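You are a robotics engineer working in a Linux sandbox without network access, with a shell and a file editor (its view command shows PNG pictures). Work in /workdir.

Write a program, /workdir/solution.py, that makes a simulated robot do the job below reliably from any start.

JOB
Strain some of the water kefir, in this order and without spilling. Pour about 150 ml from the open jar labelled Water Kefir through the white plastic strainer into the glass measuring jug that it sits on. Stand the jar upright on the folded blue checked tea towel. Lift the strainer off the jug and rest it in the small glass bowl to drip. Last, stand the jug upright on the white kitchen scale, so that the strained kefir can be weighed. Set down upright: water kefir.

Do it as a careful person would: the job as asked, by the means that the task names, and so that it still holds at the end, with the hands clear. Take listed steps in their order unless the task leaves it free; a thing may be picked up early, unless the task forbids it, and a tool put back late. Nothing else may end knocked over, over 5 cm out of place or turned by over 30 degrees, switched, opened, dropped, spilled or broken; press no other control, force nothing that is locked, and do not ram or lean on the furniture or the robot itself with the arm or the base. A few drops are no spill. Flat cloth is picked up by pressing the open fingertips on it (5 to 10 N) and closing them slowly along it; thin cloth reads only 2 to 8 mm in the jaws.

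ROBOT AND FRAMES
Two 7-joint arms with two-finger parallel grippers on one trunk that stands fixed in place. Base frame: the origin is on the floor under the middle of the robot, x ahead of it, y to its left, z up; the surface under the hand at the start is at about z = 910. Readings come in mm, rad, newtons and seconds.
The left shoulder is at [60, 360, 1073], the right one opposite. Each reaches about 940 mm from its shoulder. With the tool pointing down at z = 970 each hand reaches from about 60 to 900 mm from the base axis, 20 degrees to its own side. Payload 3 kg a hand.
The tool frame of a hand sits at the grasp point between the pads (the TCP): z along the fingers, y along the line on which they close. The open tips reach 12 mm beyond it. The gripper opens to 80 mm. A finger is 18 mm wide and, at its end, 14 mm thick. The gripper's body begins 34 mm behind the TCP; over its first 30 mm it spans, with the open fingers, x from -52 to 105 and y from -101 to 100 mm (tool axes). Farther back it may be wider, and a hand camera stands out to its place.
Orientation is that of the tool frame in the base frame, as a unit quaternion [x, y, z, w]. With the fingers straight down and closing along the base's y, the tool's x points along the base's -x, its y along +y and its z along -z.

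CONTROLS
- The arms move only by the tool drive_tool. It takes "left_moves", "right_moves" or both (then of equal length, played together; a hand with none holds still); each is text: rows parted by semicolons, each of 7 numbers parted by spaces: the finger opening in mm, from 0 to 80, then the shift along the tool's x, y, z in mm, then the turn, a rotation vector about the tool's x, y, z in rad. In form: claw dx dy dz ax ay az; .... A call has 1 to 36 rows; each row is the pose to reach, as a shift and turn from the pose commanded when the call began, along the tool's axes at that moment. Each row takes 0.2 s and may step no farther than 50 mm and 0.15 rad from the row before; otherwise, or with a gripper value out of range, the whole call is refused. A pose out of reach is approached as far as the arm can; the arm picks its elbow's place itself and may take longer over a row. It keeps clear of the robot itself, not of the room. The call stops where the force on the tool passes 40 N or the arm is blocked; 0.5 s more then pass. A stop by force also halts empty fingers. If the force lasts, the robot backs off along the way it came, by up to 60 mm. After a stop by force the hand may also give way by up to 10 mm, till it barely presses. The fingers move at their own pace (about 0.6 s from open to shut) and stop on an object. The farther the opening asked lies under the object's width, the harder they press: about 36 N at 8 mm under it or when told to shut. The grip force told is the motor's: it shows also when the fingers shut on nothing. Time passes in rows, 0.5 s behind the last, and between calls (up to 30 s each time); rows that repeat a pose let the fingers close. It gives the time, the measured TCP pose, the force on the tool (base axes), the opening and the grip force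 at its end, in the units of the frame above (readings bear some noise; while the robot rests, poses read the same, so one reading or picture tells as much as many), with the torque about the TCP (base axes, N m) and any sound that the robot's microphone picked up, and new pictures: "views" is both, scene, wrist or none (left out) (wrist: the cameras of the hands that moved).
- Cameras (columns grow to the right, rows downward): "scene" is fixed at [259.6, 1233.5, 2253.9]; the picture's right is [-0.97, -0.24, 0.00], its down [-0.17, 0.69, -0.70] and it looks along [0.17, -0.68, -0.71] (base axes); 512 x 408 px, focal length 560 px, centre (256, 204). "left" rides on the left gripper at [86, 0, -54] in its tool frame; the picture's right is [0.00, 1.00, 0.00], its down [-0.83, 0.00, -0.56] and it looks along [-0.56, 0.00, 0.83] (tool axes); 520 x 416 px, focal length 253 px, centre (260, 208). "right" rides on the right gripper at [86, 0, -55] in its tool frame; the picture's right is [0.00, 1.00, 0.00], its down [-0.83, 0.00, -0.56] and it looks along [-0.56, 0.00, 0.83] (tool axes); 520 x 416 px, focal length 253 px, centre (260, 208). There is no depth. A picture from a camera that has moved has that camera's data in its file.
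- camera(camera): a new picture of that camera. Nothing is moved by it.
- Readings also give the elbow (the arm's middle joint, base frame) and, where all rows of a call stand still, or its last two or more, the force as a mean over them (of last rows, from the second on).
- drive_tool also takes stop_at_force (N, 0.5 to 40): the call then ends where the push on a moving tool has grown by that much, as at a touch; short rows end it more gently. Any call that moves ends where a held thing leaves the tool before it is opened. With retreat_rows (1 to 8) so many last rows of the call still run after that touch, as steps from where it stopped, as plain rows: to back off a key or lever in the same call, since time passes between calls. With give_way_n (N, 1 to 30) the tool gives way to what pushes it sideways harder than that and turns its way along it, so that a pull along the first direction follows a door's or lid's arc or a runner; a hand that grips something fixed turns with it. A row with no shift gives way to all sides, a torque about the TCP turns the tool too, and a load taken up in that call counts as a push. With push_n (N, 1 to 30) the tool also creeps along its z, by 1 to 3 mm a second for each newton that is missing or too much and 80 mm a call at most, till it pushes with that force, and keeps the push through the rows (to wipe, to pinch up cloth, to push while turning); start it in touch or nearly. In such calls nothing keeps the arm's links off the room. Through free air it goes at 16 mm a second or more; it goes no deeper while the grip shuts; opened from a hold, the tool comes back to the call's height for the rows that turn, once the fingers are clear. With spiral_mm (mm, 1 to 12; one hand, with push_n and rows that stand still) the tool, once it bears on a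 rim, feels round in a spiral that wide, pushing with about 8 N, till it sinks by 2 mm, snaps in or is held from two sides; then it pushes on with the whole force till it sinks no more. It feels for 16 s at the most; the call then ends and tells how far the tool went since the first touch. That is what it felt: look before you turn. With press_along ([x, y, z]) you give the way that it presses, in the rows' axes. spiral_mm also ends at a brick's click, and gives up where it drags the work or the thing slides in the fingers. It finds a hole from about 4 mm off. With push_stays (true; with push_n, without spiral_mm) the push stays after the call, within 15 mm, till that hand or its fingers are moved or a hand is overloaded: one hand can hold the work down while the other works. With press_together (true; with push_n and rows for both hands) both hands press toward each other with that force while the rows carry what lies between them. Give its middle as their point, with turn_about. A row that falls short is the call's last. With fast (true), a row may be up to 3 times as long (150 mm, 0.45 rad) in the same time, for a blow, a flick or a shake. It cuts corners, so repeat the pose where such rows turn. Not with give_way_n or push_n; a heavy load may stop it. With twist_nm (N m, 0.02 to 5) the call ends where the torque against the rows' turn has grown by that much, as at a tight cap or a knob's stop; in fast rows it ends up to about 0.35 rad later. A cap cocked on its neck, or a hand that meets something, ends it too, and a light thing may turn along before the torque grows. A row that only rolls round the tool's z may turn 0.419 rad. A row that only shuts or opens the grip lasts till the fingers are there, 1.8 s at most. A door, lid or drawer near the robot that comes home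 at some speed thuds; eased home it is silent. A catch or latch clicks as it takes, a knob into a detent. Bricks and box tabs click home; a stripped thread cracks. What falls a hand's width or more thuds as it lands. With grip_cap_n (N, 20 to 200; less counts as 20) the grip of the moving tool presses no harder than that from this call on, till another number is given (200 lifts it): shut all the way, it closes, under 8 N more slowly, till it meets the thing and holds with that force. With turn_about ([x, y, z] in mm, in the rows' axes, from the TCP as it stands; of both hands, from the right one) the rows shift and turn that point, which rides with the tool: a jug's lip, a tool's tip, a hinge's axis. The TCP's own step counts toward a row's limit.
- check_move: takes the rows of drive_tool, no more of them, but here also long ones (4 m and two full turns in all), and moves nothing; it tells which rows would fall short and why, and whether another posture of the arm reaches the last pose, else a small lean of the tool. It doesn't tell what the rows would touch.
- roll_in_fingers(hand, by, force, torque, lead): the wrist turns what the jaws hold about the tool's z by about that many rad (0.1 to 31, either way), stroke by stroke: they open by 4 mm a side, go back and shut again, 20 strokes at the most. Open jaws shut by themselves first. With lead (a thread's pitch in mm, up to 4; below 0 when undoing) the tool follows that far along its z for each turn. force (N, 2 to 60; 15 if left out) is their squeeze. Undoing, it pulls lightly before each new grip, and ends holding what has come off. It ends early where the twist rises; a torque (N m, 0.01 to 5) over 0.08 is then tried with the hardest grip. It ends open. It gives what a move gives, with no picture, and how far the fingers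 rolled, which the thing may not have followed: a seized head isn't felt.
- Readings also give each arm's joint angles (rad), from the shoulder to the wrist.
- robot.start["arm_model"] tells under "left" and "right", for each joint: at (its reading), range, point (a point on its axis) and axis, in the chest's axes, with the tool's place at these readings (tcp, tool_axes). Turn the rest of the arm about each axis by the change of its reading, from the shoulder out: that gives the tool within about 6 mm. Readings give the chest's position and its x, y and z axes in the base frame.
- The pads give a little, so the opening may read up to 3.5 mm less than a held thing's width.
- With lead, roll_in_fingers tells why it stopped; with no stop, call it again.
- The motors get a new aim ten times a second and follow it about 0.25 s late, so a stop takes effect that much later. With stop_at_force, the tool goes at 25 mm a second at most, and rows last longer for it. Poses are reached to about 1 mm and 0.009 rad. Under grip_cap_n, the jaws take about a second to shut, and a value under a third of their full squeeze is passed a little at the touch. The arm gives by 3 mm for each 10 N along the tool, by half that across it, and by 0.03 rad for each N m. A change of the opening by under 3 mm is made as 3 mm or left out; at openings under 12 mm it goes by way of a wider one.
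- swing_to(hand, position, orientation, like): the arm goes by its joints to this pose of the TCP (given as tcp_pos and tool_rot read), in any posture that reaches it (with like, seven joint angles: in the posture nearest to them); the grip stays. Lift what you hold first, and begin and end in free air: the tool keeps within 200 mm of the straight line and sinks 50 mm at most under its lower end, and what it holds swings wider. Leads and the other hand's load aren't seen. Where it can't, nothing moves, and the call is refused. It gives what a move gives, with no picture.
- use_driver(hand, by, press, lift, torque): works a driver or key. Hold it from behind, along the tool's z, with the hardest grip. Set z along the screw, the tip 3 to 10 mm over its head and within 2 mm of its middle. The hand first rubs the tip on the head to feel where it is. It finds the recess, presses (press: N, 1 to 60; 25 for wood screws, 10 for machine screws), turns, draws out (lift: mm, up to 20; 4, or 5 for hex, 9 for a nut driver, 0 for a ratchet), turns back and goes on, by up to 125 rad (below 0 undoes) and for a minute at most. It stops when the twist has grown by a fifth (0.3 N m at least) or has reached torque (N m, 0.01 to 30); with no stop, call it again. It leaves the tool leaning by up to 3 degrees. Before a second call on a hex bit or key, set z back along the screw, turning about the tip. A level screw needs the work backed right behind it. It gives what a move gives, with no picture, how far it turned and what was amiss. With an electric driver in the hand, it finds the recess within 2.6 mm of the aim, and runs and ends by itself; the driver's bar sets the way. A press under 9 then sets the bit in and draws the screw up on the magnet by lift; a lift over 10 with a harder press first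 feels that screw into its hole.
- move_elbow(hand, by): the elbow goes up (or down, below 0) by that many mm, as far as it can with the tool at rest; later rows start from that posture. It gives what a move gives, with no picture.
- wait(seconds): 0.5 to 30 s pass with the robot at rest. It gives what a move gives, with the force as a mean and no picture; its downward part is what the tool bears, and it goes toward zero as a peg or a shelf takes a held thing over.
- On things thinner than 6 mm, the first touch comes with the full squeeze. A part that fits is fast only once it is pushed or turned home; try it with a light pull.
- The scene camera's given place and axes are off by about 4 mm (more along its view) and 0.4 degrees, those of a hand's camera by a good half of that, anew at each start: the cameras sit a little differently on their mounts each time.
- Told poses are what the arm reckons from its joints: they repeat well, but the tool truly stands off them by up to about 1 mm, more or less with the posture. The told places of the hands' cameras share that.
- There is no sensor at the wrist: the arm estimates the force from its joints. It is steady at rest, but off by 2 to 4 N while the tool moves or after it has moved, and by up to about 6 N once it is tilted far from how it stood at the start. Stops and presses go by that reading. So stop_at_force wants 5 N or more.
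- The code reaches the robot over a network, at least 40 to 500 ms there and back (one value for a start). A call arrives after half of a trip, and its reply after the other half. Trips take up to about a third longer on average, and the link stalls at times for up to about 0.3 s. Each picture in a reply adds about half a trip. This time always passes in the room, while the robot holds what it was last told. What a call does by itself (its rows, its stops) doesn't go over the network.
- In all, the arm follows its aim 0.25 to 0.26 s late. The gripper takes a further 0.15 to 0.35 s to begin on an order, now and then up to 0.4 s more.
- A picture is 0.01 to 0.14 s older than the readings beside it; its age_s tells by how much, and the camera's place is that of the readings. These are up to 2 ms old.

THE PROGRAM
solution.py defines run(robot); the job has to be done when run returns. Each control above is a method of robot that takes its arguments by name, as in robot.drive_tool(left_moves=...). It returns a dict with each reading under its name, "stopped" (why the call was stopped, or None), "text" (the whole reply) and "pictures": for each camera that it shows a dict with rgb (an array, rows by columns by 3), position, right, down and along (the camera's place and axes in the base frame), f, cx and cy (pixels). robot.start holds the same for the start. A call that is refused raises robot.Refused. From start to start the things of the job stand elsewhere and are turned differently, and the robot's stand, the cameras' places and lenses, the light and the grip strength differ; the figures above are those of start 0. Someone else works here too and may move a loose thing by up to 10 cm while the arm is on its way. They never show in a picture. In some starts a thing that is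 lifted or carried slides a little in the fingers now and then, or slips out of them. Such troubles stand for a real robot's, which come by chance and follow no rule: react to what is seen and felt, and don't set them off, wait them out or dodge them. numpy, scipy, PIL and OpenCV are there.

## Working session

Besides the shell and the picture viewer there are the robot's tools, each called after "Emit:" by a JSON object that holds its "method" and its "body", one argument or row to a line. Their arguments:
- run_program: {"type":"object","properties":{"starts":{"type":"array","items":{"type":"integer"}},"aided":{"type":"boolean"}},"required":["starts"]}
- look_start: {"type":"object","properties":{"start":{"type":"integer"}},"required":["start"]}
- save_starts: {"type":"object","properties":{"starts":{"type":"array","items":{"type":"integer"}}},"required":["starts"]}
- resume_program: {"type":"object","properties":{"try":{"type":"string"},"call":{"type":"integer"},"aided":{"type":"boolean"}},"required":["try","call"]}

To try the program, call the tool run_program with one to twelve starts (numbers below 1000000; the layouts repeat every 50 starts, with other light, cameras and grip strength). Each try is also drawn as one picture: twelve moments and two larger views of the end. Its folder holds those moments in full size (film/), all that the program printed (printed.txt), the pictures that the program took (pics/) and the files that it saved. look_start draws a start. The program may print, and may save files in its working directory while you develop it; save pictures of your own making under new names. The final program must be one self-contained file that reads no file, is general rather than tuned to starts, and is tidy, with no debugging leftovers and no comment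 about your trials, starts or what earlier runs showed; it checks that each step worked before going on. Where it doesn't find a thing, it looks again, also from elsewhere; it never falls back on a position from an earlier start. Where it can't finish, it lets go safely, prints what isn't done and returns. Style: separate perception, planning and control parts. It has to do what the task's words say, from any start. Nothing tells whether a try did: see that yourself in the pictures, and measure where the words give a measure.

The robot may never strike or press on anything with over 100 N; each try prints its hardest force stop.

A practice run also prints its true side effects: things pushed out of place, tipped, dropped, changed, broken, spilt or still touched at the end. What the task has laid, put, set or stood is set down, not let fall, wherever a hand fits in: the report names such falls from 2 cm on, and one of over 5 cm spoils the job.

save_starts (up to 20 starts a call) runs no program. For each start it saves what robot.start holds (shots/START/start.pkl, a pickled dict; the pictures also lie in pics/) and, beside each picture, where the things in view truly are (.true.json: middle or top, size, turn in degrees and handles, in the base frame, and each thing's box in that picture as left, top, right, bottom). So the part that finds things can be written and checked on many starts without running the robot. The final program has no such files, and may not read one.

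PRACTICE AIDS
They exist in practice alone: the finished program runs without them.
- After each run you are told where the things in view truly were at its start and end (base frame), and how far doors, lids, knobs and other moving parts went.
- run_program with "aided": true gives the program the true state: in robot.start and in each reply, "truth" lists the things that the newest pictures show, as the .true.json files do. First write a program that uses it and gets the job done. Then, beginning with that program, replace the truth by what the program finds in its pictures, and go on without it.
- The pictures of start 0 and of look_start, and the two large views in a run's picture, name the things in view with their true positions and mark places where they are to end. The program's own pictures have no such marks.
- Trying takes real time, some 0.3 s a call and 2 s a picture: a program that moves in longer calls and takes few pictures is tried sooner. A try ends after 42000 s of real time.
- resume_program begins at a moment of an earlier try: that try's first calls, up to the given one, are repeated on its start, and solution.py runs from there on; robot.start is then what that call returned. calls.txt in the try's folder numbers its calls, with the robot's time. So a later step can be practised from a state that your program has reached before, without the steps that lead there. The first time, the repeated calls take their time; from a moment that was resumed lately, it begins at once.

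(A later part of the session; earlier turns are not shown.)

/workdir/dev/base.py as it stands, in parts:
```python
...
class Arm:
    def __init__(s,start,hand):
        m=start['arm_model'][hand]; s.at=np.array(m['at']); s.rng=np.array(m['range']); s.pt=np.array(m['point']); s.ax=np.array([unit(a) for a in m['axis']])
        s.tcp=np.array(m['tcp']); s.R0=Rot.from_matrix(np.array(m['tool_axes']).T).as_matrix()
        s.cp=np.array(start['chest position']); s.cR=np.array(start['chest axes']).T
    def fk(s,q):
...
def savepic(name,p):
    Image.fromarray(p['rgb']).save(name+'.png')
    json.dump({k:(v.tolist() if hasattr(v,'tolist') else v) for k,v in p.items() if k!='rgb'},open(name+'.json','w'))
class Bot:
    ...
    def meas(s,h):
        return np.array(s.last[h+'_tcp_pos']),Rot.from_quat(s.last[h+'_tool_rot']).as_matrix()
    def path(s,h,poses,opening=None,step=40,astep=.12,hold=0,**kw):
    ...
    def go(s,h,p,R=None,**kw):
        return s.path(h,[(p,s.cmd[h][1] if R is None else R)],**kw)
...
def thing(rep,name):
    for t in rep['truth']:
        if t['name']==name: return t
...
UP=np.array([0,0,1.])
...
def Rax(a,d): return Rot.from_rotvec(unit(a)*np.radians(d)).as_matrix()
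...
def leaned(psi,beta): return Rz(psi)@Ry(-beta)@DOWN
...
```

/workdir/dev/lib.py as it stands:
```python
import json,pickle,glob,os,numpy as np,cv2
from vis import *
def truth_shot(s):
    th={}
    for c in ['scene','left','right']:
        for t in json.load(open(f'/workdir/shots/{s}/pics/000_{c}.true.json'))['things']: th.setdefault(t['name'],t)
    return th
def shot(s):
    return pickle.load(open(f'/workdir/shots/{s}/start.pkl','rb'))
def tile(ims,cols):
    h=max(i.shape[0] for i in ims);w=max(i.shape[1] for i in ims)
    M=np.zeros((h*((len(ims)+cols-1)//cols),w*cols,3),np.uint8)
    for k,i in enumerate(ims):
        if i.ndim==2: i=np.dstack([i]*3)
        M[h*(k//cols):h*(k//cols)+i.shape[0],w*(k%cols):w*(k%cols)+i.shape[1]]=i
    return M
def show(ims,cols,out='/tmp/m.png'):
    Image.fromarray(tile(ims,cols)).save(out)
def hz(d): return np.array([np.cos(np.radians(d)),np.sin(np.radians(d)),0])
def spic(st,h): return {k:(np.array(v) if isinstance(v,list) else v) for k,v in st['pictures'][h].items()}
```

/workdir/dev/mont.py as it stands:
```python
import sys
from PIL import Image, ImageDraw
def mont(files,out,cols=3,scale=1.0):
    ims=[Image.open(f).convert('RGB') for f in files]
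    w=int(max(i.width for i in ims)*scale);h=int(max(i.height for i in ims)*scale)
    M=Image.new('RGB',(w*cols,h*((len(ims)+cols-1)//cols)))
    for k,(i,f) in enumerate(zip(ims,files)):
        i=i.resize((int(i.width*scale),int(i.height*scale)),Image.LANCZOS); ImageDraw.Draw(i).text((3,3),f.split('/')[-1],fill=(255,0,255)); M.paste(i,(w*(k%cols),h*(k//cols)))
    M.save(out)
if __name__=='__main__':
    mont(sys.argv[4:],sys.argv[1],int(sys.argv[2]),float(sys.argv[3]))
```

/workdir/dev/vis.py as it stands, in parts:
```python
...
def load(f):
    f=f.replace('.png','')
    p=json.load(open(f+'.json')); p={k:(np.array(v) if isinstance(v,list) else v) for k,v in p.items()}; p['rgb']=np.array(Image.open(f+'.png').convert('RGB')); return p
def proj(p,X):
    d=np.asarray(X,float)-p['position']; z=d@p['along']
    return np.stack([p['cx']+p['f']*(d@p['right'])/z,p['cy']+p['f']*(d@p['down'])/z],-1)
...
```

View /tmp/m.png

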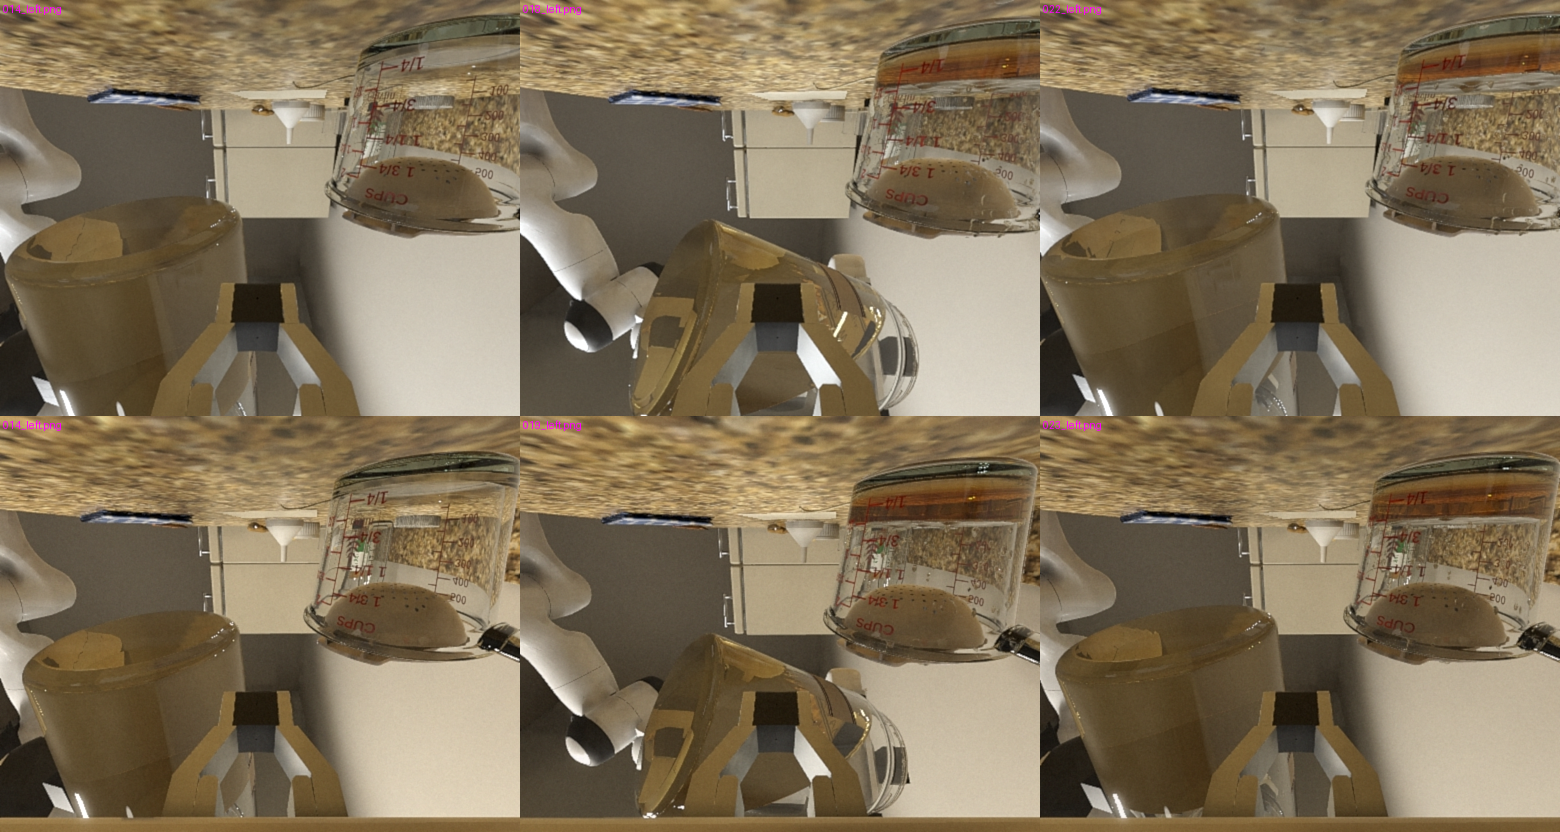

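```bash
cd /workdir/dev; python3 - <<'E'
from lib import *
ims=[]
for s in (0,50,100):
    fs=sorted(glob.glob(f'../runs/011_start{s}/pics/*left.png'))
    ps=[load(f) for f in fs[1:4]]
    J=np.array([708,14,910.])-17*hz(60)
    prof=[]
    for p in ps:
        d=p['position']-J; a0=np.degrees(np.arctan2(d[1],d[0]))
        A,Z=np.meshgrid(np.radians(np.arange(-60,60,.4)+a0),np.arange(-8,60,.25)[::-1])
        r=47+8*Z/85
        X=np.stack([J[0]+r*np.cos(A),J[1]+r*np.sin(A),910+Z],-1)
        q=(proj(p,X)-.5).astype(np.float32); im=cv2.remap(p['rgb'],q[...,0],q[...,1],cv2.INTER_LINEAR); ims.append(im)
        L=np.log(im.astype(float)+8); prof.append(np.median((L[...,0]-L[...,1]*.5-L[...,2]*.5)[:,75:225],1))
    pl=np.full((272,300,3),255,np.uint8)
    for z in range(0,60,10): cv2.line(pl,(0,int((60-z)*4)),(300,int((60-z)*4)),(200,200,200)); cv2.putText(pl,str(z),(0,int((60-z)*4)),0,.4,(0,0,0))
    for pr,c in zip(prof,[(0,0,0),(255,0,0),(0,0,255)]):
        cv2.polylines(pl,[np.stack([30+pr*180,np.arange(len(pr))],1).astype(np.int32)],False,c)
    ims.append(pl)
show(ims,4)
E
```

```text
(no output)
```

View /tmp/m.png

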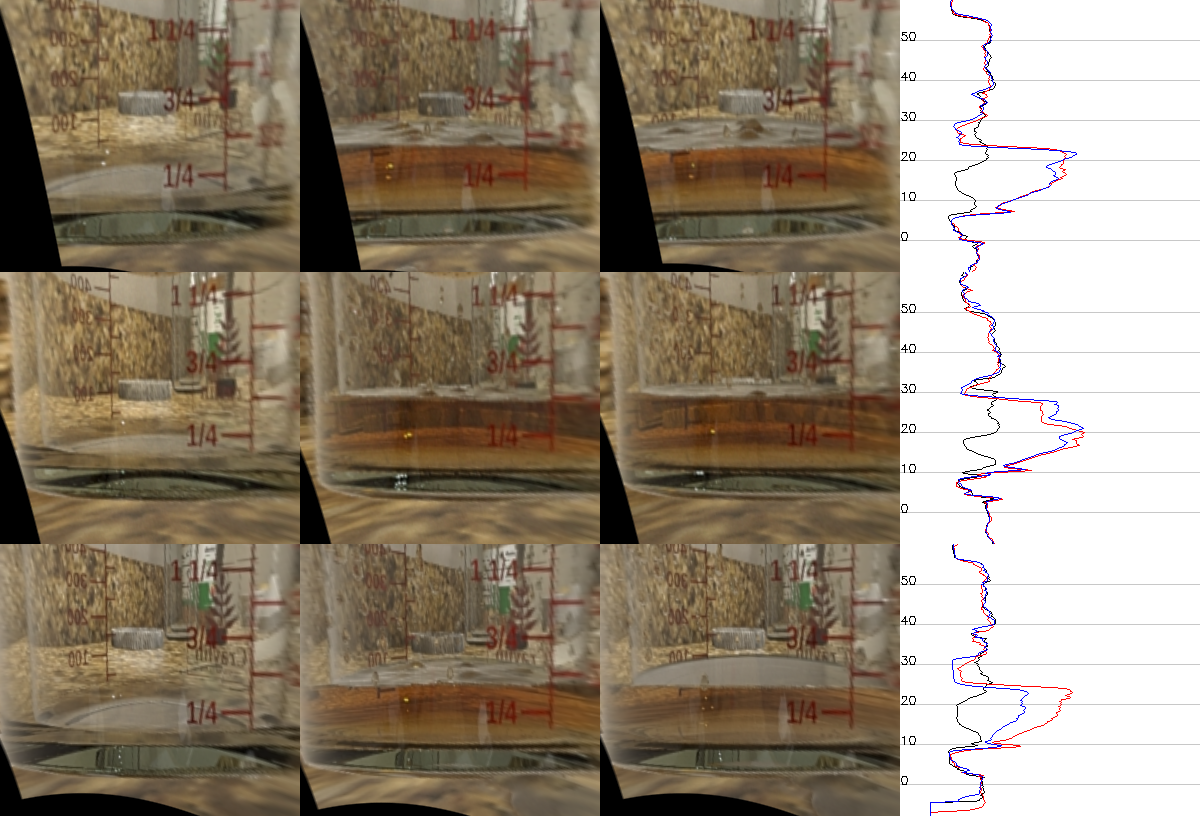

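```bash
cd /workdir/dev; sed -n '/def run/,$p' e6.py | tail -18; cat ../runs/010_start0/printed.txt | cut -c1-150 | head -40; python3 - <<'E'
from lib import *
fs=sorted(glob.glob(f'../runs/010_start0/pics/*left.png'))[1:]
calls={int(l.split()[0]):float(l.split()[1]) for l in open('../runs/010_start0/calls.txt')}
J=np.array([708,14,910.])-17*hz(60); ims=[]
for f in fs:
    p=load(f)
    d=p['position']-J; a0=np.degrees(np.arctan2(d[1],d[0]))
    A,Z=np.meshgrid(np.radians(np.arange(-30,30,.6)+a0),np.arange(-8,60,.25)[::-1])
    r=47+8*Z/85
    X=np.stack([J[0]+r*np.cos(A),J[1]+r*np.sin(A),910+Z],-1)
    q=(proj(p,X)-.5).astype(np.float32); im=cv2.remap(p['rgb'],q[...,0],q[...,1],cv2.INTER_LINEAR)
    L=np.log(im.astype(float)+8); pr=np.median((L[...,0]-L[...,1]*.5-L[...,2]*.5),1)
    if not ims: p0=pr
    dd=cv2.GaussianBlur((pr-p0)[:,None],(0,0),2)[:,0]; g=dd[4:]-dd[:-4]; k=g.argmax()
    n=int(os.path.basename(f)[:3]); print(n,calls[n],round(Z[k+2,0],1),round(g[k],2))
    cv2.putText(im,str(n),(0,12),0,.4,(255,255,255)); ims.append(im)
show(ims,14)
E
```

```text
    Cl=47*(np.cos(kap)*u+np.sin(kap)*lf)-133.5*UP; Ll=38*u+4.5*UP
    C=S-8*u+50*UP-Rax(lf,72)@(Ll-Cl)
    def pose(th):
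        T=Rax(lf,th); return C+T@(-Cl-hz(psi)*1),T@leaned(psi,beta)
    r=b.go(H,*pose(0),step=20,astep=.06)
    RL=leaned(au-65,75); P=C-RL@np.array([-9,0,12.]); back=-RL[:,2]
    b.go('left',P+back*80+UP*100,RL,opening=0); b.go('left',P+back*20); r=b.go('left',P,step=4,views='both',hold=1); print(r['left_joint angles'],r['left_force'],jar(r))
    th0=0
    for th in [20,40,55,62,64,66,68,70,72,74,76,77]:
        r=b.path(H,[pose(a) for a in np.linspace(th0,th,max(2,int((th-th0)/2)+1))[1:]]); th0=th
        p=robot.camera(camera='left')
        r=robot.wait(seconds=2); print(th,r['right_force'],r['left_force'],r['right_width'],jar(p))
        if th in (40,72): robot.camera(camera='right'); robot.camera(camera='scene')
        if r['right_width']<60: return
    print(r['right_joint angles'])
    r=b.path(H,[pose(a) for a in np.linspace(th0,0,30)[1:]],views='both'); print(brief(r,H),jar(r))
    robot.wait(seconds=3); b.pic('left')
    r=b.go('left',P+back*60,views='both'); print(jar(r))
(10.6, [535.2, 90.1, 1074.6], [-0.6, -3.8, 4.9], [0.26, 0.31, 0.06], 79.0, 35.6, None)
[1.084, 0.405, -1.019, 2.169, 1.698, 1.557, -2.361] [1.4, 4.5, -1.7] ([58.4, -1.2, 55.4], 4)
20 [-3.3, -2.0, -8.3] [2.9, -1.9, -1.1] 79.0 ([60.6, -0.5, 54.3], 23)
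40 [-3.9, -1.3, -8.1] [3.8, -1.4, -1.1] 79.0 ([59.1, -0.4, 54.9], 42)
55 [-5.2, -2.8, -6.7] [4.6, -0.1, -2.8] 79.0 ([58.6, -0.8, 56.4], 56)
62 [-5.2, -2.7, -6.0] [4.6, 0.2, -1.6] 79.0 ([57.7, -1.0, 56.7], 62)
64 [-4.9, -3.2, -6.1] [3.3, 0.1, -1.8] 79.0 ([57.7, -1.1, 56.8], 64)
66 [-4.3, -2.6, -6.8] [5.2, 0.4, -2.4] 79.0 ([58.1, -0.3, 56.2], 66)
68 [-5.3, -2.8, -7.0] [5.9, -0.3, -2.2] 79.0 ([57.7, -1.3, 56.8], 68)
70 [-6.4, -3.0, -6.0] [5.6, 0.7, -2.0] 79.0 ([57.2, -1.1, 57.3], 70)
72 [-7.1, -4.3, -6.1] [5.8, 1.4, -2.0] 79.0 ([57.9, -0.6, 56.7], 71)
74 [-6.2, -3.3, -5.4] [5.4, -0.4, -1.5] 79.0 ([57.7, -1.0, 57.1], 73)
76 [-4.8, -3.6, -6.6] [4.4, -1.1, -1.0] 79.0 ([57.9, -0.6, 57.3], 75)
77 [-4.9, -4.2, -5.0] [4.1, -0.2, -1.3] 79.0 ([56.7, -0.3, 56.9], 76)
[0.136, 0.621, 0.272, 1.288, 0.707, 1.374, 0.18]
(77.3, [545.3, 70.1, 1159.5], [0.6, -1.0, -7.2], [0.0, -0.04, 0.05], 79.0, 36.1, None) ([60.6, -1.0, 53.2], 5)
([60.9, -0.9, 53.7], 5)
14 28.1 59.2 0.0
16 30.8 37.5 0.03
20 35.7 37.8 0.03
26 43.1 37.8 0.03
30 46.7 37.8 0.03
33 50.2 37.8 0.03
37 56.4 37.8 0.03
40 59.9 37.8 0.03
44 61.0 37.8 0.05
47 64.7 19.0 0.09
53 80.9 14.8 0.24Traceback (most recent call last):
  File "<stdin>", line 15, in <module>
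KeyError: 56
```

```bash
cd /workdir/dev; tail -42 ../runs/010_start0/calls.txt | tr '\n' ';'; cat ../runs/010_start0/pics/053_left.json | tr -d ' \n'; python3 - <<'E'
from lib import *
fs=sorted(glob.glob(f'../runs/010_start0/pics/*left.png'))[1:]
J=np.array([708,14,910.])-17*hz(60); ims=[]
for f in fs:
    p=load(f)
    d=p['position']-J; a0=np.degrees(np.arctan2(d[1],d[0]))
    A,Z=np.meshgrid(np.radians(np.arange(-30,30,.6)+a0),np.arange(-8,60,.25)[::-1])
    r=47+8*Z/85
    X=np.stack([J[0]+r*np.cos(A),J[1]+r*np.sin(A),910+Z],-1)
    q=(proj(p,X)-.5).astype(np.float32); im=cv2.remap(p['rgb'],q[...,0],q[...,1],cv2.INTER_LINEAR)
    L=np.log(im.astype(float)+8); pr=np.median((L[...,0]-L[...,1]*.5-L[...,2]*.5),1)
    if not ims: p0=pr
    dd=cv2.GaussianBlur((pr-p0)[:,None],(0,0),2)[:,0]; g=dd[4:]-dd[:-4]; k=g.argmax()
    n=int(os.path.basename(f)[:3]); print(n,round(Z[k+2,0],1),round(g[k],2),end='; ')
    cv2.putText(im,str(n),(0,12),0,.4,(255,255,255)); ims.append(im)
show(ims,16)
E
```

```text
14 28.1 s wait;15 30.7 s drive_tool;16 30.8 s camera;17 33.4 s wait;18 33.5 s camera;19 33.6 s camera;20 35.7 s drive_tool;21 35.8 s camera;22 38.4 s wait;23 39.6 s drive_tool;24 39.7 s camera;25 42.3 s wait;26 43.1 s drive_tool;27 43.2 s camera;28 45.8 s wait;29 46.6 s drive_tool;30 46.7 s camera;31 49.3 s wait;32 50.1 s drive_tool;33 50.2 s camera;34 52.9 s wait;35 53.6 s drive_tool;36 53.7 s camera;37 56.4 s wait;38 57.2 s drive_tool;39 57.2 s camera;40 59.9 s wait;41 60.0 s camera;42 60.1 s camera;43 60.9 s drive_tool;44 61.0 s camera;45 63.6 s wait;46 64.6 s drive_tool;47 64.7 s camera;48 67.3 s wait;49 68.1 s drive_tool;50 68.2 s camera;51 70.9 s wait;52 77.3 s drive_tool;53 80.9 s wait;54 81.0 s camera;55 82.1 s drive_tool;{"position":[590.9,178.7,952.9],"right":[1.0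,0.0033,0.0022],"down":[-0.0032,0.3273,0.9449],"along":[0.0024,-0.9448,0.3274],"f":253.3,"cx":260.0,"cy":208.0,"age_s":0.023}14 59.2 0.0; 16 37.5 0.03; 20 37.8 0.03; 26 37.8 0.03; 30 37.8 0.03; 33 37.8 0.03; 37 37.8 0.03; 40 37.8 0.03; 44 37.8 0.05; 47 19.0 0.09; 53 14.8 0.24; 56 23.2 0.26; 60 28.0 0.21; 64 31.0 0.2; 65 31.0 0.21; 
```

View /tmp/m.png

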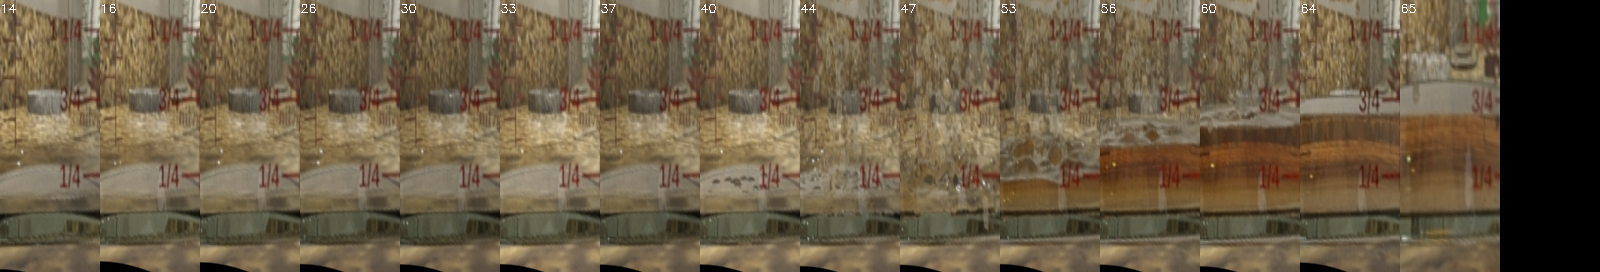

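```bash
cd /workdir; ls runs/010_start0 runs/010_start0/film | tr '\n' ' '; ls runs/010_start0/pics | grep png | tr '\n' ' '; python3 dev/mont.py /tmp/m.png 3 1 runs/010_start0/pics/{047,056,065}_left.png
```

```text
runs/010_start0: calls.txt film film.png pics printed.txt solution.py  runs/010_start0/film: 00_0s.png 01_6s.png 02_20s.png 03_23s.png 04_33s.png 05_34s.png 06_46s.png 07_53s.png 08_60s.png 09_67s.png 10_82s.png 11_82s.png 000_left.png 000_right.png 000_scene.png 014_left.png 014_scene.png 016_left.png 020_left.png 023_right.png 024_scene.png 026_left.png 030_left.png 033_left.png 037_left.png 040_left.png 044_left.png 047_left.png 050_right.png 051_scene.png 053_left.png 056_left.png 060_left.png 062_right.png 062_scene.png 064_left.png 065_left.png 065_scene.png 
```

View /tmp/m.png

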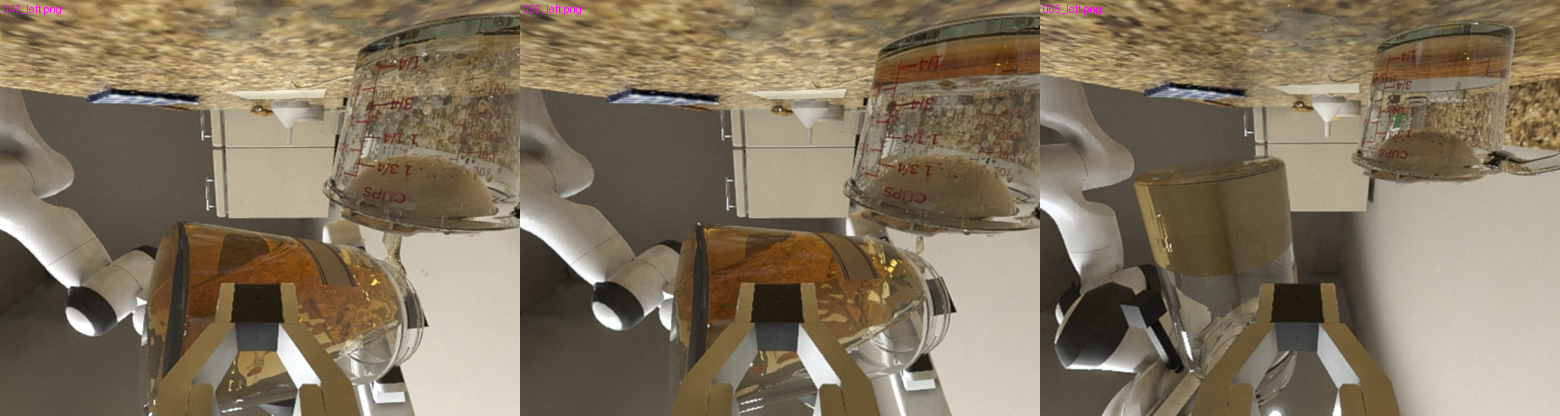

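```bash
cd /workdir; cat > dev/e9.py <<'E'
def run(robot):
    b=Bot(robot); H='right'
    def jar(r):
        t=thing(r,'water kefir jar')
        if not t: return None
        p,R=b.meas(H); return (np.round(R.T@(np.array(t['centre'])-p),1).tolist(),t['tilt'])
    J=np.array(thing(robot.start,'water kefir jar')['centre']); t=thing(robot.start,'white plastic strainer')
    S=np.array(t['centre'])-50*hz(t['yaw']); S[2]=1013
    b.go('left',[400,420,1300])
    beta=45; psi=np.degrees(np.arctan2(J[1]+360,J[0]-60)); R=leaned(psi,beta); G=np.array([J[0],J[1],1073.5])-hz(psi)*1
    b.go(H,G-hz(psi)*40+UP*70,R)
    b.go(H,G-hz(psi)*25,R,step=15,hold=1); b.go(H,G,step=3)
    r=b.go(H,G,opening=0,hold=5)
    b.go(H,G+UP*30,step=6); b.go(H,G+UP*90,step=15)
    k=int(open('/workdir/dev/k.txt').read()); open('/workdir/dev/k.txt','w').write(str(k+1))
    V=eval(open('/workdir/dev/variants.txt').read())[k]; print('VARIANT',V)
    au=-25; u=hz(au); lf=hz(au+90); psi=au+45; kap=np.radians(48)
    Cl=47*(np.cos(kap)*u+np.sin(kap)*lf)-133.5*UP; Ll=38*u+4.5*UP
    C=S+V['fwd']*u+V['h']*UP-Rax(lf,72)@(Ll-Cl)
    def pose(th):
        T=Rax(lf,th); return C+T@(-Cl-hz(psi)*1),T@leaned(psi,beta)
    r=b.go(H,*pose(0),step=20,astep=.06)
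    RL=leaned(au-60,75); P=C-RL@np.array([-9,V.get('c',9),12.]); back=-RL[:,2]
    b.go('left',P+back*100+UP*100,RL,opening=0); b.go('left',P+back*100+UP*20,views='wrist'); b.go('left',P+back*20); r=b.go('left',P,step=4,views='wrist',hold=1); print(jar(r),r['left_force'])
    b.path(H,[pose(a) for a in np.linspace(0,58,20)[1:]])
    th=58;log=[]
    for nxt,rate,hold in V['seq']:
        n=max(1,int(round(abs(nxt-th)/rate/.2)))
        b.path(H,[pose(a) for a in np.linspace(th,nxt,n+1)[1:]],hold=hold); th=nxt
        r=robot.camera(camera='left'); j=jar(r); savepic('p%02d'%len(log),r['pictures']['left']); log.append((b.last['t'],th,j and j[1]))
    r=b.path(H,[pose(a) for a in np.linspace(th,0,25)[1:]])
    robot.wait(seconds=2); r=robot.camera(camera='left'); savepic('p%02d'%len(log),r['pictures']['left']); print(log,jar(r))
    r=b.go('left',P+back*100+UP*20,views='wrist'); print(jar(r))
E
cat dev/base.py dev/e9.py > solution.py; echo 0 > dev/k.txt; cat > dev/variants.txt <<'E'
[dict(fwd=16,h=50,seq=[(64,6,0)]+[(a,5,2) for a in (66,68,70,72,74,76,77,77,77,77)]+[(58,12,0)]),
 dict(fwd=22,h=50,seq=[(64,6,0)]+[(a,5,2) for a in (66,68,70,72,74,76,77,77,77,77)]+[(58,12,0)]),
 dict(fwd=16,h=50,seq=[(76,6,0)]+[(76,5,0)]*5+[(58,12,0),(58,5,8),(79,8,0),(79,5,0),(79,5,0),(58,12,0)]),
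 dict(fwd=16,h=50,seq=[(80,8,0)]+[(80,5,0)]*4+[(58,12,0)])]
E
```

```text
(no output)
```

Emit:
{"method": "run_program", "body": {
  "starts": [0,50,100,200],
  "aided": true
}}

```text
start 0: the program ran to its end; ended at 48 s after 29 calls; force stops 1, the hardest at 40 N; side effects: none; picture: runs/013_start0/film.png
truly, at the start (base frame, mm): water kefir jar middle [536.0, 91.0, 994.0], turned 87.0 degrees; glass measuring jug middle [708.0, 14.0, 958.0], turned 60.0 degrees; folded tea towel middle [376.0, -338.0, 918.0], turned 136.0 degrees; white plastic strainer middle [741.0, -35.0, 996.0], turned -40.0 degrees; small glass bowl middle [727.0, 345.0, 939.0], turned 108.0 degrees; kitchen scale pan top [370.0, 278.0, 928.0], turned 0.0 degrees; cotton string middle [692.0, -175.0, 911.0]; kitchen scale tare button middle [425.0, 174.0, 929.0], slid to -0.0 (shut 0.0, open 2.0); kitchen scale middle [370.0, 260.0, 919.0], turned 0.0 degrees; muslin jar cover middle [630.0, -340.0, 910.0], its own corners [[535.0, -278.0, 910.0], [568.0, -435.0, 910.0], [725.0, -402.0, 910.0], [692.0, -245.0, 910.0]], 100% lying open; white jar lid middle [890.0, 360.0, 1073.0], turned -82.0 degrees
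truly, at the end (base frame, mm): water kefir jar middle [536.0, 71.0, 994.0], turned 87.0 degrees; glass measuring jug middle [708.0, 14.0, 958.0], turned 60.0 degrees; folded tea towel middle [376.0, -338.0, 918.0], turned 136.0 degrees; white plastic strainer middle [741.0, -35.0, 996.0], turned -40.0 degrees; small glass bowl middle [727.0, 345.0, 939.0], turned 108.0 degrees; kitchen scale pan top [370.0, 278.0, 928.0], turned 0.0 degrees; kitchen scale middle [370.0, 260.0, 919.0], turned 0.0 degrees; white jar lid middle [890.0, 360.0, 1073.0], turned -82.0 degrees; sugar water jar middle [890.0, 360.0, 994.0], turned -82.0 degrees; cotton string middle [692.0, -175.0, 911.0]; sugar bowl lid middle [900.0, 490.0, 986.0], turned -90.0 degrees
truly, parts that move: kitchen scale tare button slides from 0 (shut) to 2 (open) mm: -0 at the start, -0 to -0 on the way, -0 at the end; dial turns from 0 (shut) to 355 (open) degrees: 0 at the start, 0 to 0 on the way, 0 at the end
STOP right 13.6 stopped in row 4 (right hand): the held thing left the tool; the commanded pose is now the measured one []
VARIANT {'fwd': 16, 'h': 50, 'seq': [(80, 8, 0), (80, 5, 0), (80, 5, 0), (80, 5, 0), (80, 5, 0), (58, 12, 0)]}
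STOP left 21.9 stopped in row 3 (left hand): the force on the tool passed its limit at 40 N (the readings are from after the stop); the commanded pose is now the measured one []
([134.9, 22.4, 99.8], 0) [1.6, 2.2, 2.2]
[(31.8, 80, 0), (32.8, 80, 0), (33.8, 80, 0), (34.9, 80, 0), (35.9, 80, 0), (38.5, 58, 0)] ([134.9, 22.0, 99.7], 0)
([135.0, 21.4, 100.1], 0)

start 50: the program ran to its end; ended at 66 s after 41 calls; force stops 0; side effects: something was spilt; picture: runs/013_start50/film.png
truly, at the start (base frame, mm): water kefir jar middle [536.0, 91.0, 994.0], turned 87.0 degrees; glass measuring jug middle [708.0, 14.0, 958.0], turned 60.0 degrees; folded tea towel middle [376.0, -338.0, 918.0], turned 136.0 degrees; white plastic strainer middle [741.0, -35.0, 996.0], turned -40.0 degrees; small glass bowl middle [727.0, 345.0, 939.0], turned 108.0 degrees; kitchen scale pan top [370.0, 278.0, 928.0], turned 0.0 degrees; cotton string middle [692.0, -175.0, 911.0]; kitchen scale middle [370.0, 260.0, 919.0], turned 0.0 degrees; kitchen scale tare button middle [425.0, 174.0, 929.0], slid to -0.0 (shut 0.0, open 2.0); muslin jar cover middle [630.0, -340.0, 910.0], its own corners [[535.0, -278.0, 910.0], [568.0, -435.0, 910.0], [725.0, -402.0, 910.0], [692.0, -245.0, 910.0]], 100% lying open
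truly, at the end (base frame, mm): water kefir jar middle [553.0, 6.0, 994.0], turned 26.0 degrees; glass measuring jug middle [708.0, 14.0, 958.0], turned 60.0 degrees; folded tea towel middle [376.0, -338.0, 918.0], turned 136.0 degrees; white plastic strainer middle [741.0, -35.0, 996.0], turned -40.0 degrees; small glass bowl middle [727.0, 345.0, 939.0], turned 108.0 degrees; kitchen scale middle [370.0, 260.0, 919.0], turned 0.0 degrees; white jar lid middle [890.0, 360.0, 1073.0], turned -82.0 degrees; sugar water jar middle [890.0, 360.0, 994.0], turned -82.0 degrees; cotton string middle [692.0, -175.0, 911.0]; sugar bowl lid middle [900.0, 490.0, 986.0], turned -90.0 degrees
truly, parts that move: kitchen scale tare button slides from 0 (shut) to 2 (open) mm: -0 at the start, -0 to -0 on the way, -0 at the end; dial turns from 0 (shut) to 355 (open) degrees: 0 at the start, 0 to 0 on the way, 0 at the end
VARIANT {'fwd': 16, 'h': 50, 'seq': [(76, 6, 0), (76, 5, 0), (76, 5, 0), (76, 5, 0), (76, 5, 0), (76, 5, 0), (58, 12, 0), (58, 5, 8), (79, 8, 0), (79, 5, 0), (79, 5, 0), (58, 12, 0)]}
([65.8, -6.8, 61.6], 8) [0.8, 7.2, -1.5]
STOP right 26.7 stopped in row 1 (right hand): the held thing left the tool; the commanded pose is now the measured one []
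[(32.1, 76, 0), (33.4, 76, 0), (34.8, 76, 0), (36.2, 76, 0), (37.5, 76, 0), (38.9, 76, 0), (41.7, 58, 0), (44.6, 58, 0), (48.5, 79, 0), (49.9, 79, 0), (51.2, 79, 0), (54.2, 58, 0)] ([140.0, -46.0, 94.9], 0)
([139.8, -45.7, 95.1], 0)

start 100: the program ran to its end; ended at 57 s after 41 calls; force stops 0; side effects: kefir jar is still touched; picture: runs/013_start100/film.png
truly, at the start (base frame, mm): water kefir jar middle [536.0, 91.0, 994.0], turned 87.0 degrees; glass measuring jug middle [708.0, 14.0, 958.0], turned 60.0 degrees; folded tea towel middle [376.0, -338.0, 918.0], turned 136.0 degrees; white plastic strainer middle [741.0, -35.0, 996.0], turned -40.0 degrees; small glass bowl middle [727.0, 345.0, 939.0], turned 108.0 degrees; kitchen scale pan top [370.0, 278.0, 928.0], turned 0.0 degrees; kitchen scale middle [370.0, 260.0, 919.0], turned 0.0 degrees; kitchen scale tare button middle [425.0, 174.0, 929.0], slid to -0.0 (shut 0.0, open 2.0); dial middle [560.0, 640.0, 958.0], turned to 0.0 degrees (shut 0.0, open 355.0)
truly, at the end (base frame, mm): water kefir jar middle [571.0, 52.0, 1075.0], turned 62.0 degrees; glass measuring jug middle [708.0, 14.0, 958.0], turned 60.0 degrees; folded tea towel middle [376.0, -338.0, 918.0], turned 136.0 degrees; white plastic strainer middle [741.0, -35.0, 996.0], turned -41.0 degrees; small glass bowl middle [727.0, 345.0, 939.0], turned 108.0 degrees; kitchen scale pan top [370.0, 278.0, 928.0], turned 0.0 degrees; kitchen scale middle [370.0, 260.0, 919.0], turned 0.0 degrees; white jar lid middle [890.0, 360.0, 1073.0], turned -82.0 degrees; sugar water jar middle [890.0, 360.0, 994.0], turned -82.0 degrees; cotton string middle [692.0, -174.0, 911.0]; sugar bowl middle [900.0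, 490.0, 942.0], turned -90.0 degrees
truly, parts that move: kitchen scale tare button slides from 0 (shut) to 2 (open) mm: -0 at the start, -0 to -0 on the way, -0 at the end; dial turns from 0 (shut) to 355 (open) degrees: 0 at the start, 0 to 0 on the way, 0 at the end
VARIANT {'fwd': 16, 'h': 50, 'seq': [(64, 6, 0), (66, 5, 2), (68, 5, 2), (70, 5, 2), (72, 5, 2), (74, 5, 2), (76, 5, 2), (77, 5, 2), (77, 5, 2), (77, 5, 2), (77, 5, 2), (58, 12, 0)]}
([59.3, -7.1, 57.4], 7) [-1.7, 6.9, -1.0]
[(29.4, 64, 59), (31.0, 66, 60), (32.6, 68, 62), (34.2, 70, 64), (35.9, 72, 66), (37.5, 74, 68), (39.1, 76, 70), (40.5, 77, 70), (42.0, 77, 70), (43.4, 77, 70), (44.8, 77, 70), (47.3, 58, 53)] ([63.6, -8.4, 54.8], 9)
([59.1, -8.2, 60.5], 6)

start 200: the program ran to its end; ended at 59 s after 41 calls; force stops 0; side effects: kefir jar is still touched; picture: runs/013_start200/film.png
truly, at the start (base frame, mm): water kefir jar middle [536.0, 91.0, 994.0], turned 87.0 degrees; glass measuring jug middle [708.0, 14.0, 958.0], turned 60.0 degrees; folded tea towel middle [376.0, -338.0, 918.0], turned 136.0 degrees; white plastic strainer middle [741.0, -35.0, 996.0], turned -40.0 degrees; small glass bowl middle [727.0, 345.0, 939.0], turned 108.0 degrees; kitchen scale pan top [370.0, 278.0, 928.0], turned 0.0 degrees; white jar lid middle [890.0, 360.0, 1073.0], turned -82.0 degrees; cotton string middle [692.0, -174.0, 911.0]; kitchen scale tare button middle [425.0, 174.0, 929.0], slid to -0.0 (shut 0.0, open 2.0); sugar water jar middle [890.0, 360.0, 994.0], turned -82.0 degrees; kitchen scale middle [370.0, 260.0, 919.0], turned 0.0 degrees; muslin jar cover middle [630.0, -340.0, 910.0], its own corners [[535.0, -278.0, 910.0], [568.0, -435.0, 910.0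], [725.0, -402.0, 910.0], [692.0, -245.0, 910.0]], 100% lying open
truly, at the end (base frame, mm): water kefir jar middle [573.0, 58.0, 1077.0], turned 66.0 degrees; glass measuring jug middle [708.0, 14.0, 958.0], turned 60.0 degrees; folded tea towel middle [376.0, -338.0, 918.0], turned 136.0 degrees; white plastic strainer middle [741.0, -35.0, 996.0], turned -40.0 degrees; small glass bowl middle [727.0, 345.0, 939.0], turned 108.0 degrees; kitchen scale pan top [370.0, 278.0, 928.0], turned 0.0 degrees; kitchen scale middle [370.0, 260.0, 919.0], turned 0.0 degrees; white jar lid middle [890.0, 360.0, 1073.0], turned -82.0 degrees; sugar water jar middle [890.0, 360.0, 994.0], turned -82.0 degrees; cotton string middle [692.0, -174.0, 911.0]; sugar bowl middle [900.0, 490.0, 942.0], turned -90.0 degrees
truly, parts that move: kitchen scale tare button slides from 0 (shut) to 2 (open) mm: -0 at the start, -0 to -0 on the way, -0 at the end; dial turns from 0 (shut) to 355 (open) degrees: 0 at the start, 0 to 0 on the way, 0 at the end
VARIANT {'fwd': 22, 'h': 50, 'seq': [(64, 6, 0), (66, 5, 2), (68, 5, 2), (70, 5, 2), (72, 5, 2), (74, 5, 2), (76, 5, 2), (77, 5, 2), (77, 5, 2), (77, 5, 2), (77, 5, 2), (58, 12, 0)]}
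([61.8, -1.2, 53.2], 8) [0.3, 5.5, 2.3]
[(30.0, 64, 65), (31.7, 66, 67), (33.5, 68, 69), (35.2, 70, 70), (37.0, 72, 72), (38.7, 74, 74), (40.5, 76, 76), (42.1, 77, 77), (43.6, 77, 77), (45.2, 77, 77), (46.7, 77, 77), (49.3, 58, 60)] ([63.9, -0.3, 51.5], 9)
([57.9, 0.7, 58.9], 1)
```

```bash
cd /workdir/dev; cat > lev.py <<'E'
from lib import *
import sys
def strip(p,J,half=30):
    d=p['position']-J; a0=np.degrees(np.arctan2(d[1],d[0]))
    A,Z=np.meshgrid(np.radians(np.arange(-half,half,.6)+a0),np.arange(-8,60,.25)[::-1])
    r=47+8*Z/85
    X=np.stack([J[0]+r*np.cos(A),J[1]+r*np.sin(A),910+Z],-1)
    q=(proj(p,X)-.5).astype(np.float32); im=cv2.remap(p['rgb'],q[...,0],q[...,1],cv2.INTER_LINEAR)
    L=np.log(im.astype(float)+8); return im,np.median((L[...,0]-L[...,1]*.5-L[...,2]*.5),1),Z[:,0]
if __name__=='__main__':
  J=np.array([708,14,910.])-17*hz(60); ims=[]
  for run in sys.argv[1:]:
    fs=sorted(glob.glob(run+'/p??.png')); row=[]
    for f in fs:
        im,pr,Z=strip(load(f),J)
        if not row: p0=pr
        dd=cv2.GaussianBlur((pr-p0)[:,None],(0,0),2)[:,0]; g=dd[4:]-dd[:-4]; k=g.argmax()
        print(round(Z[k+2],1) if g[k]>.1 else '-',end=' '); row.append(im)
    print(); ims+=row+[row[0]*0]*(16-len(row))
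  show(ims,16)
E
python3 lev.py ../runs/013_start200 ../runs/013_start100; cd ..; ls runs/013_start200/pics | grep png | tr '\n' ' ';  python3 dev/mont.py /tmp/m2.png 3 1 runs/013_start200/p0{4,6,8}.png $(ls runs/013_start200/pics/*left.png | sed -n '2p;3p;$p')
```

```text
- - - - 15.2 19.2 26.2 30.5 33.8 34.8 35.0 36.8 35.2 
- - - - - - - - - 10.0 - -6.2 -6.2 
000_left.png 000_right.png 000_scene.png 013_left.png 015_left.png 019_left.png 021_left.png 024_left.png 026_left.png 028_left.png 031_left.png 033_left.png 035_left.png 037_left.png 040_left.png 042_left.png 045_left.png 049_left.png 050_left.png 
```

View /tmp/m2.png

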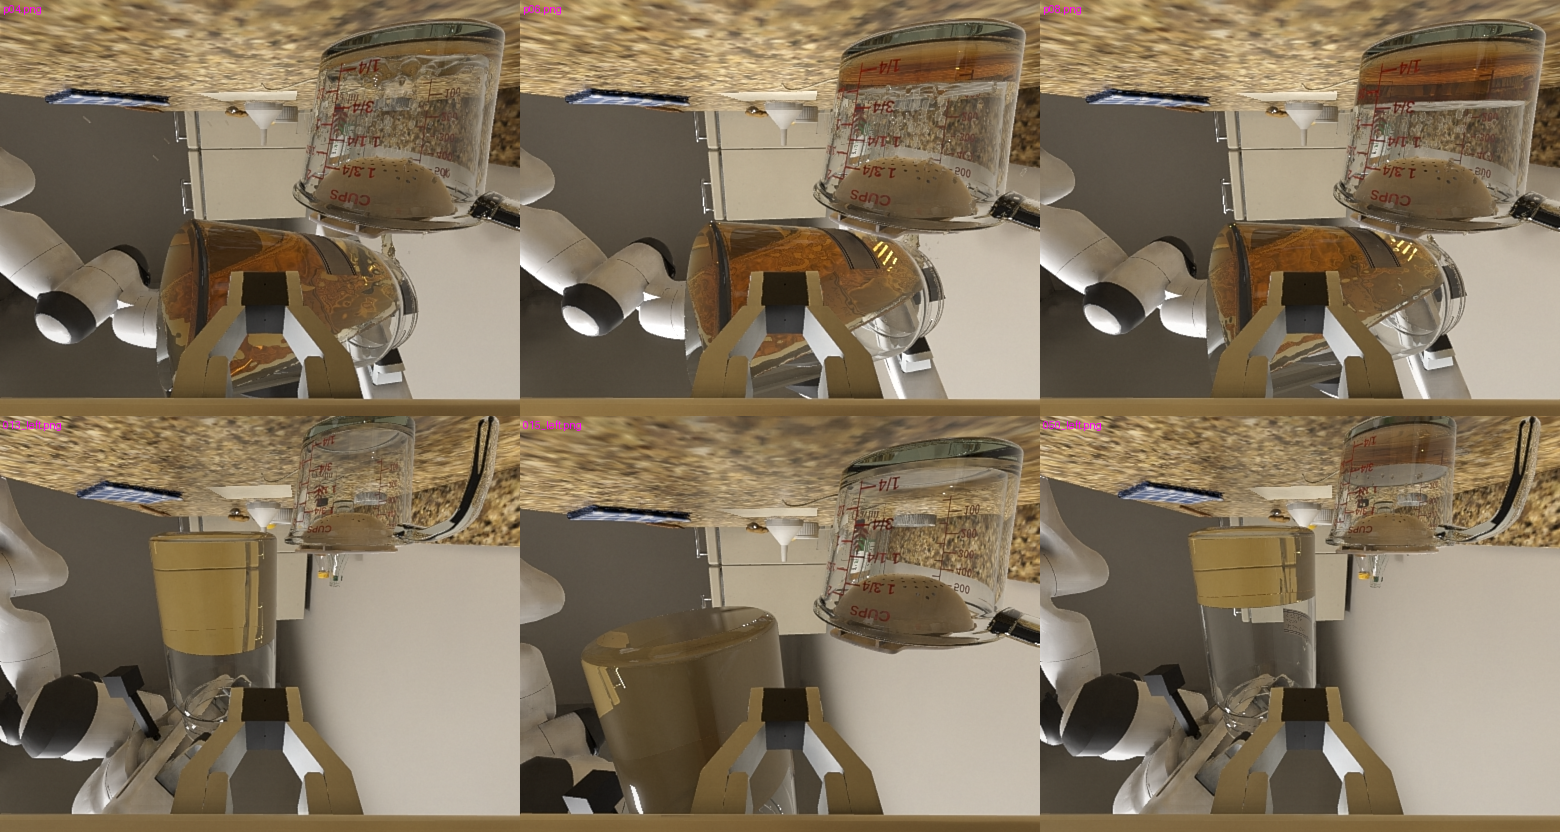

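```bash
cd /workdir; python3 dev/mont.py /tmp/m2.png 3 1 runs/010_start0/pics/{023,062}_right.png $(ls runs/013_start100/pics/*left.png | sed -n '$p') $(ls runs/013_start50/pics/*left.png | sed -n '2p;3p') $(ls runs/013_start100/pics/*left.png | sed -n '2p')
```

```text
(no output)
```

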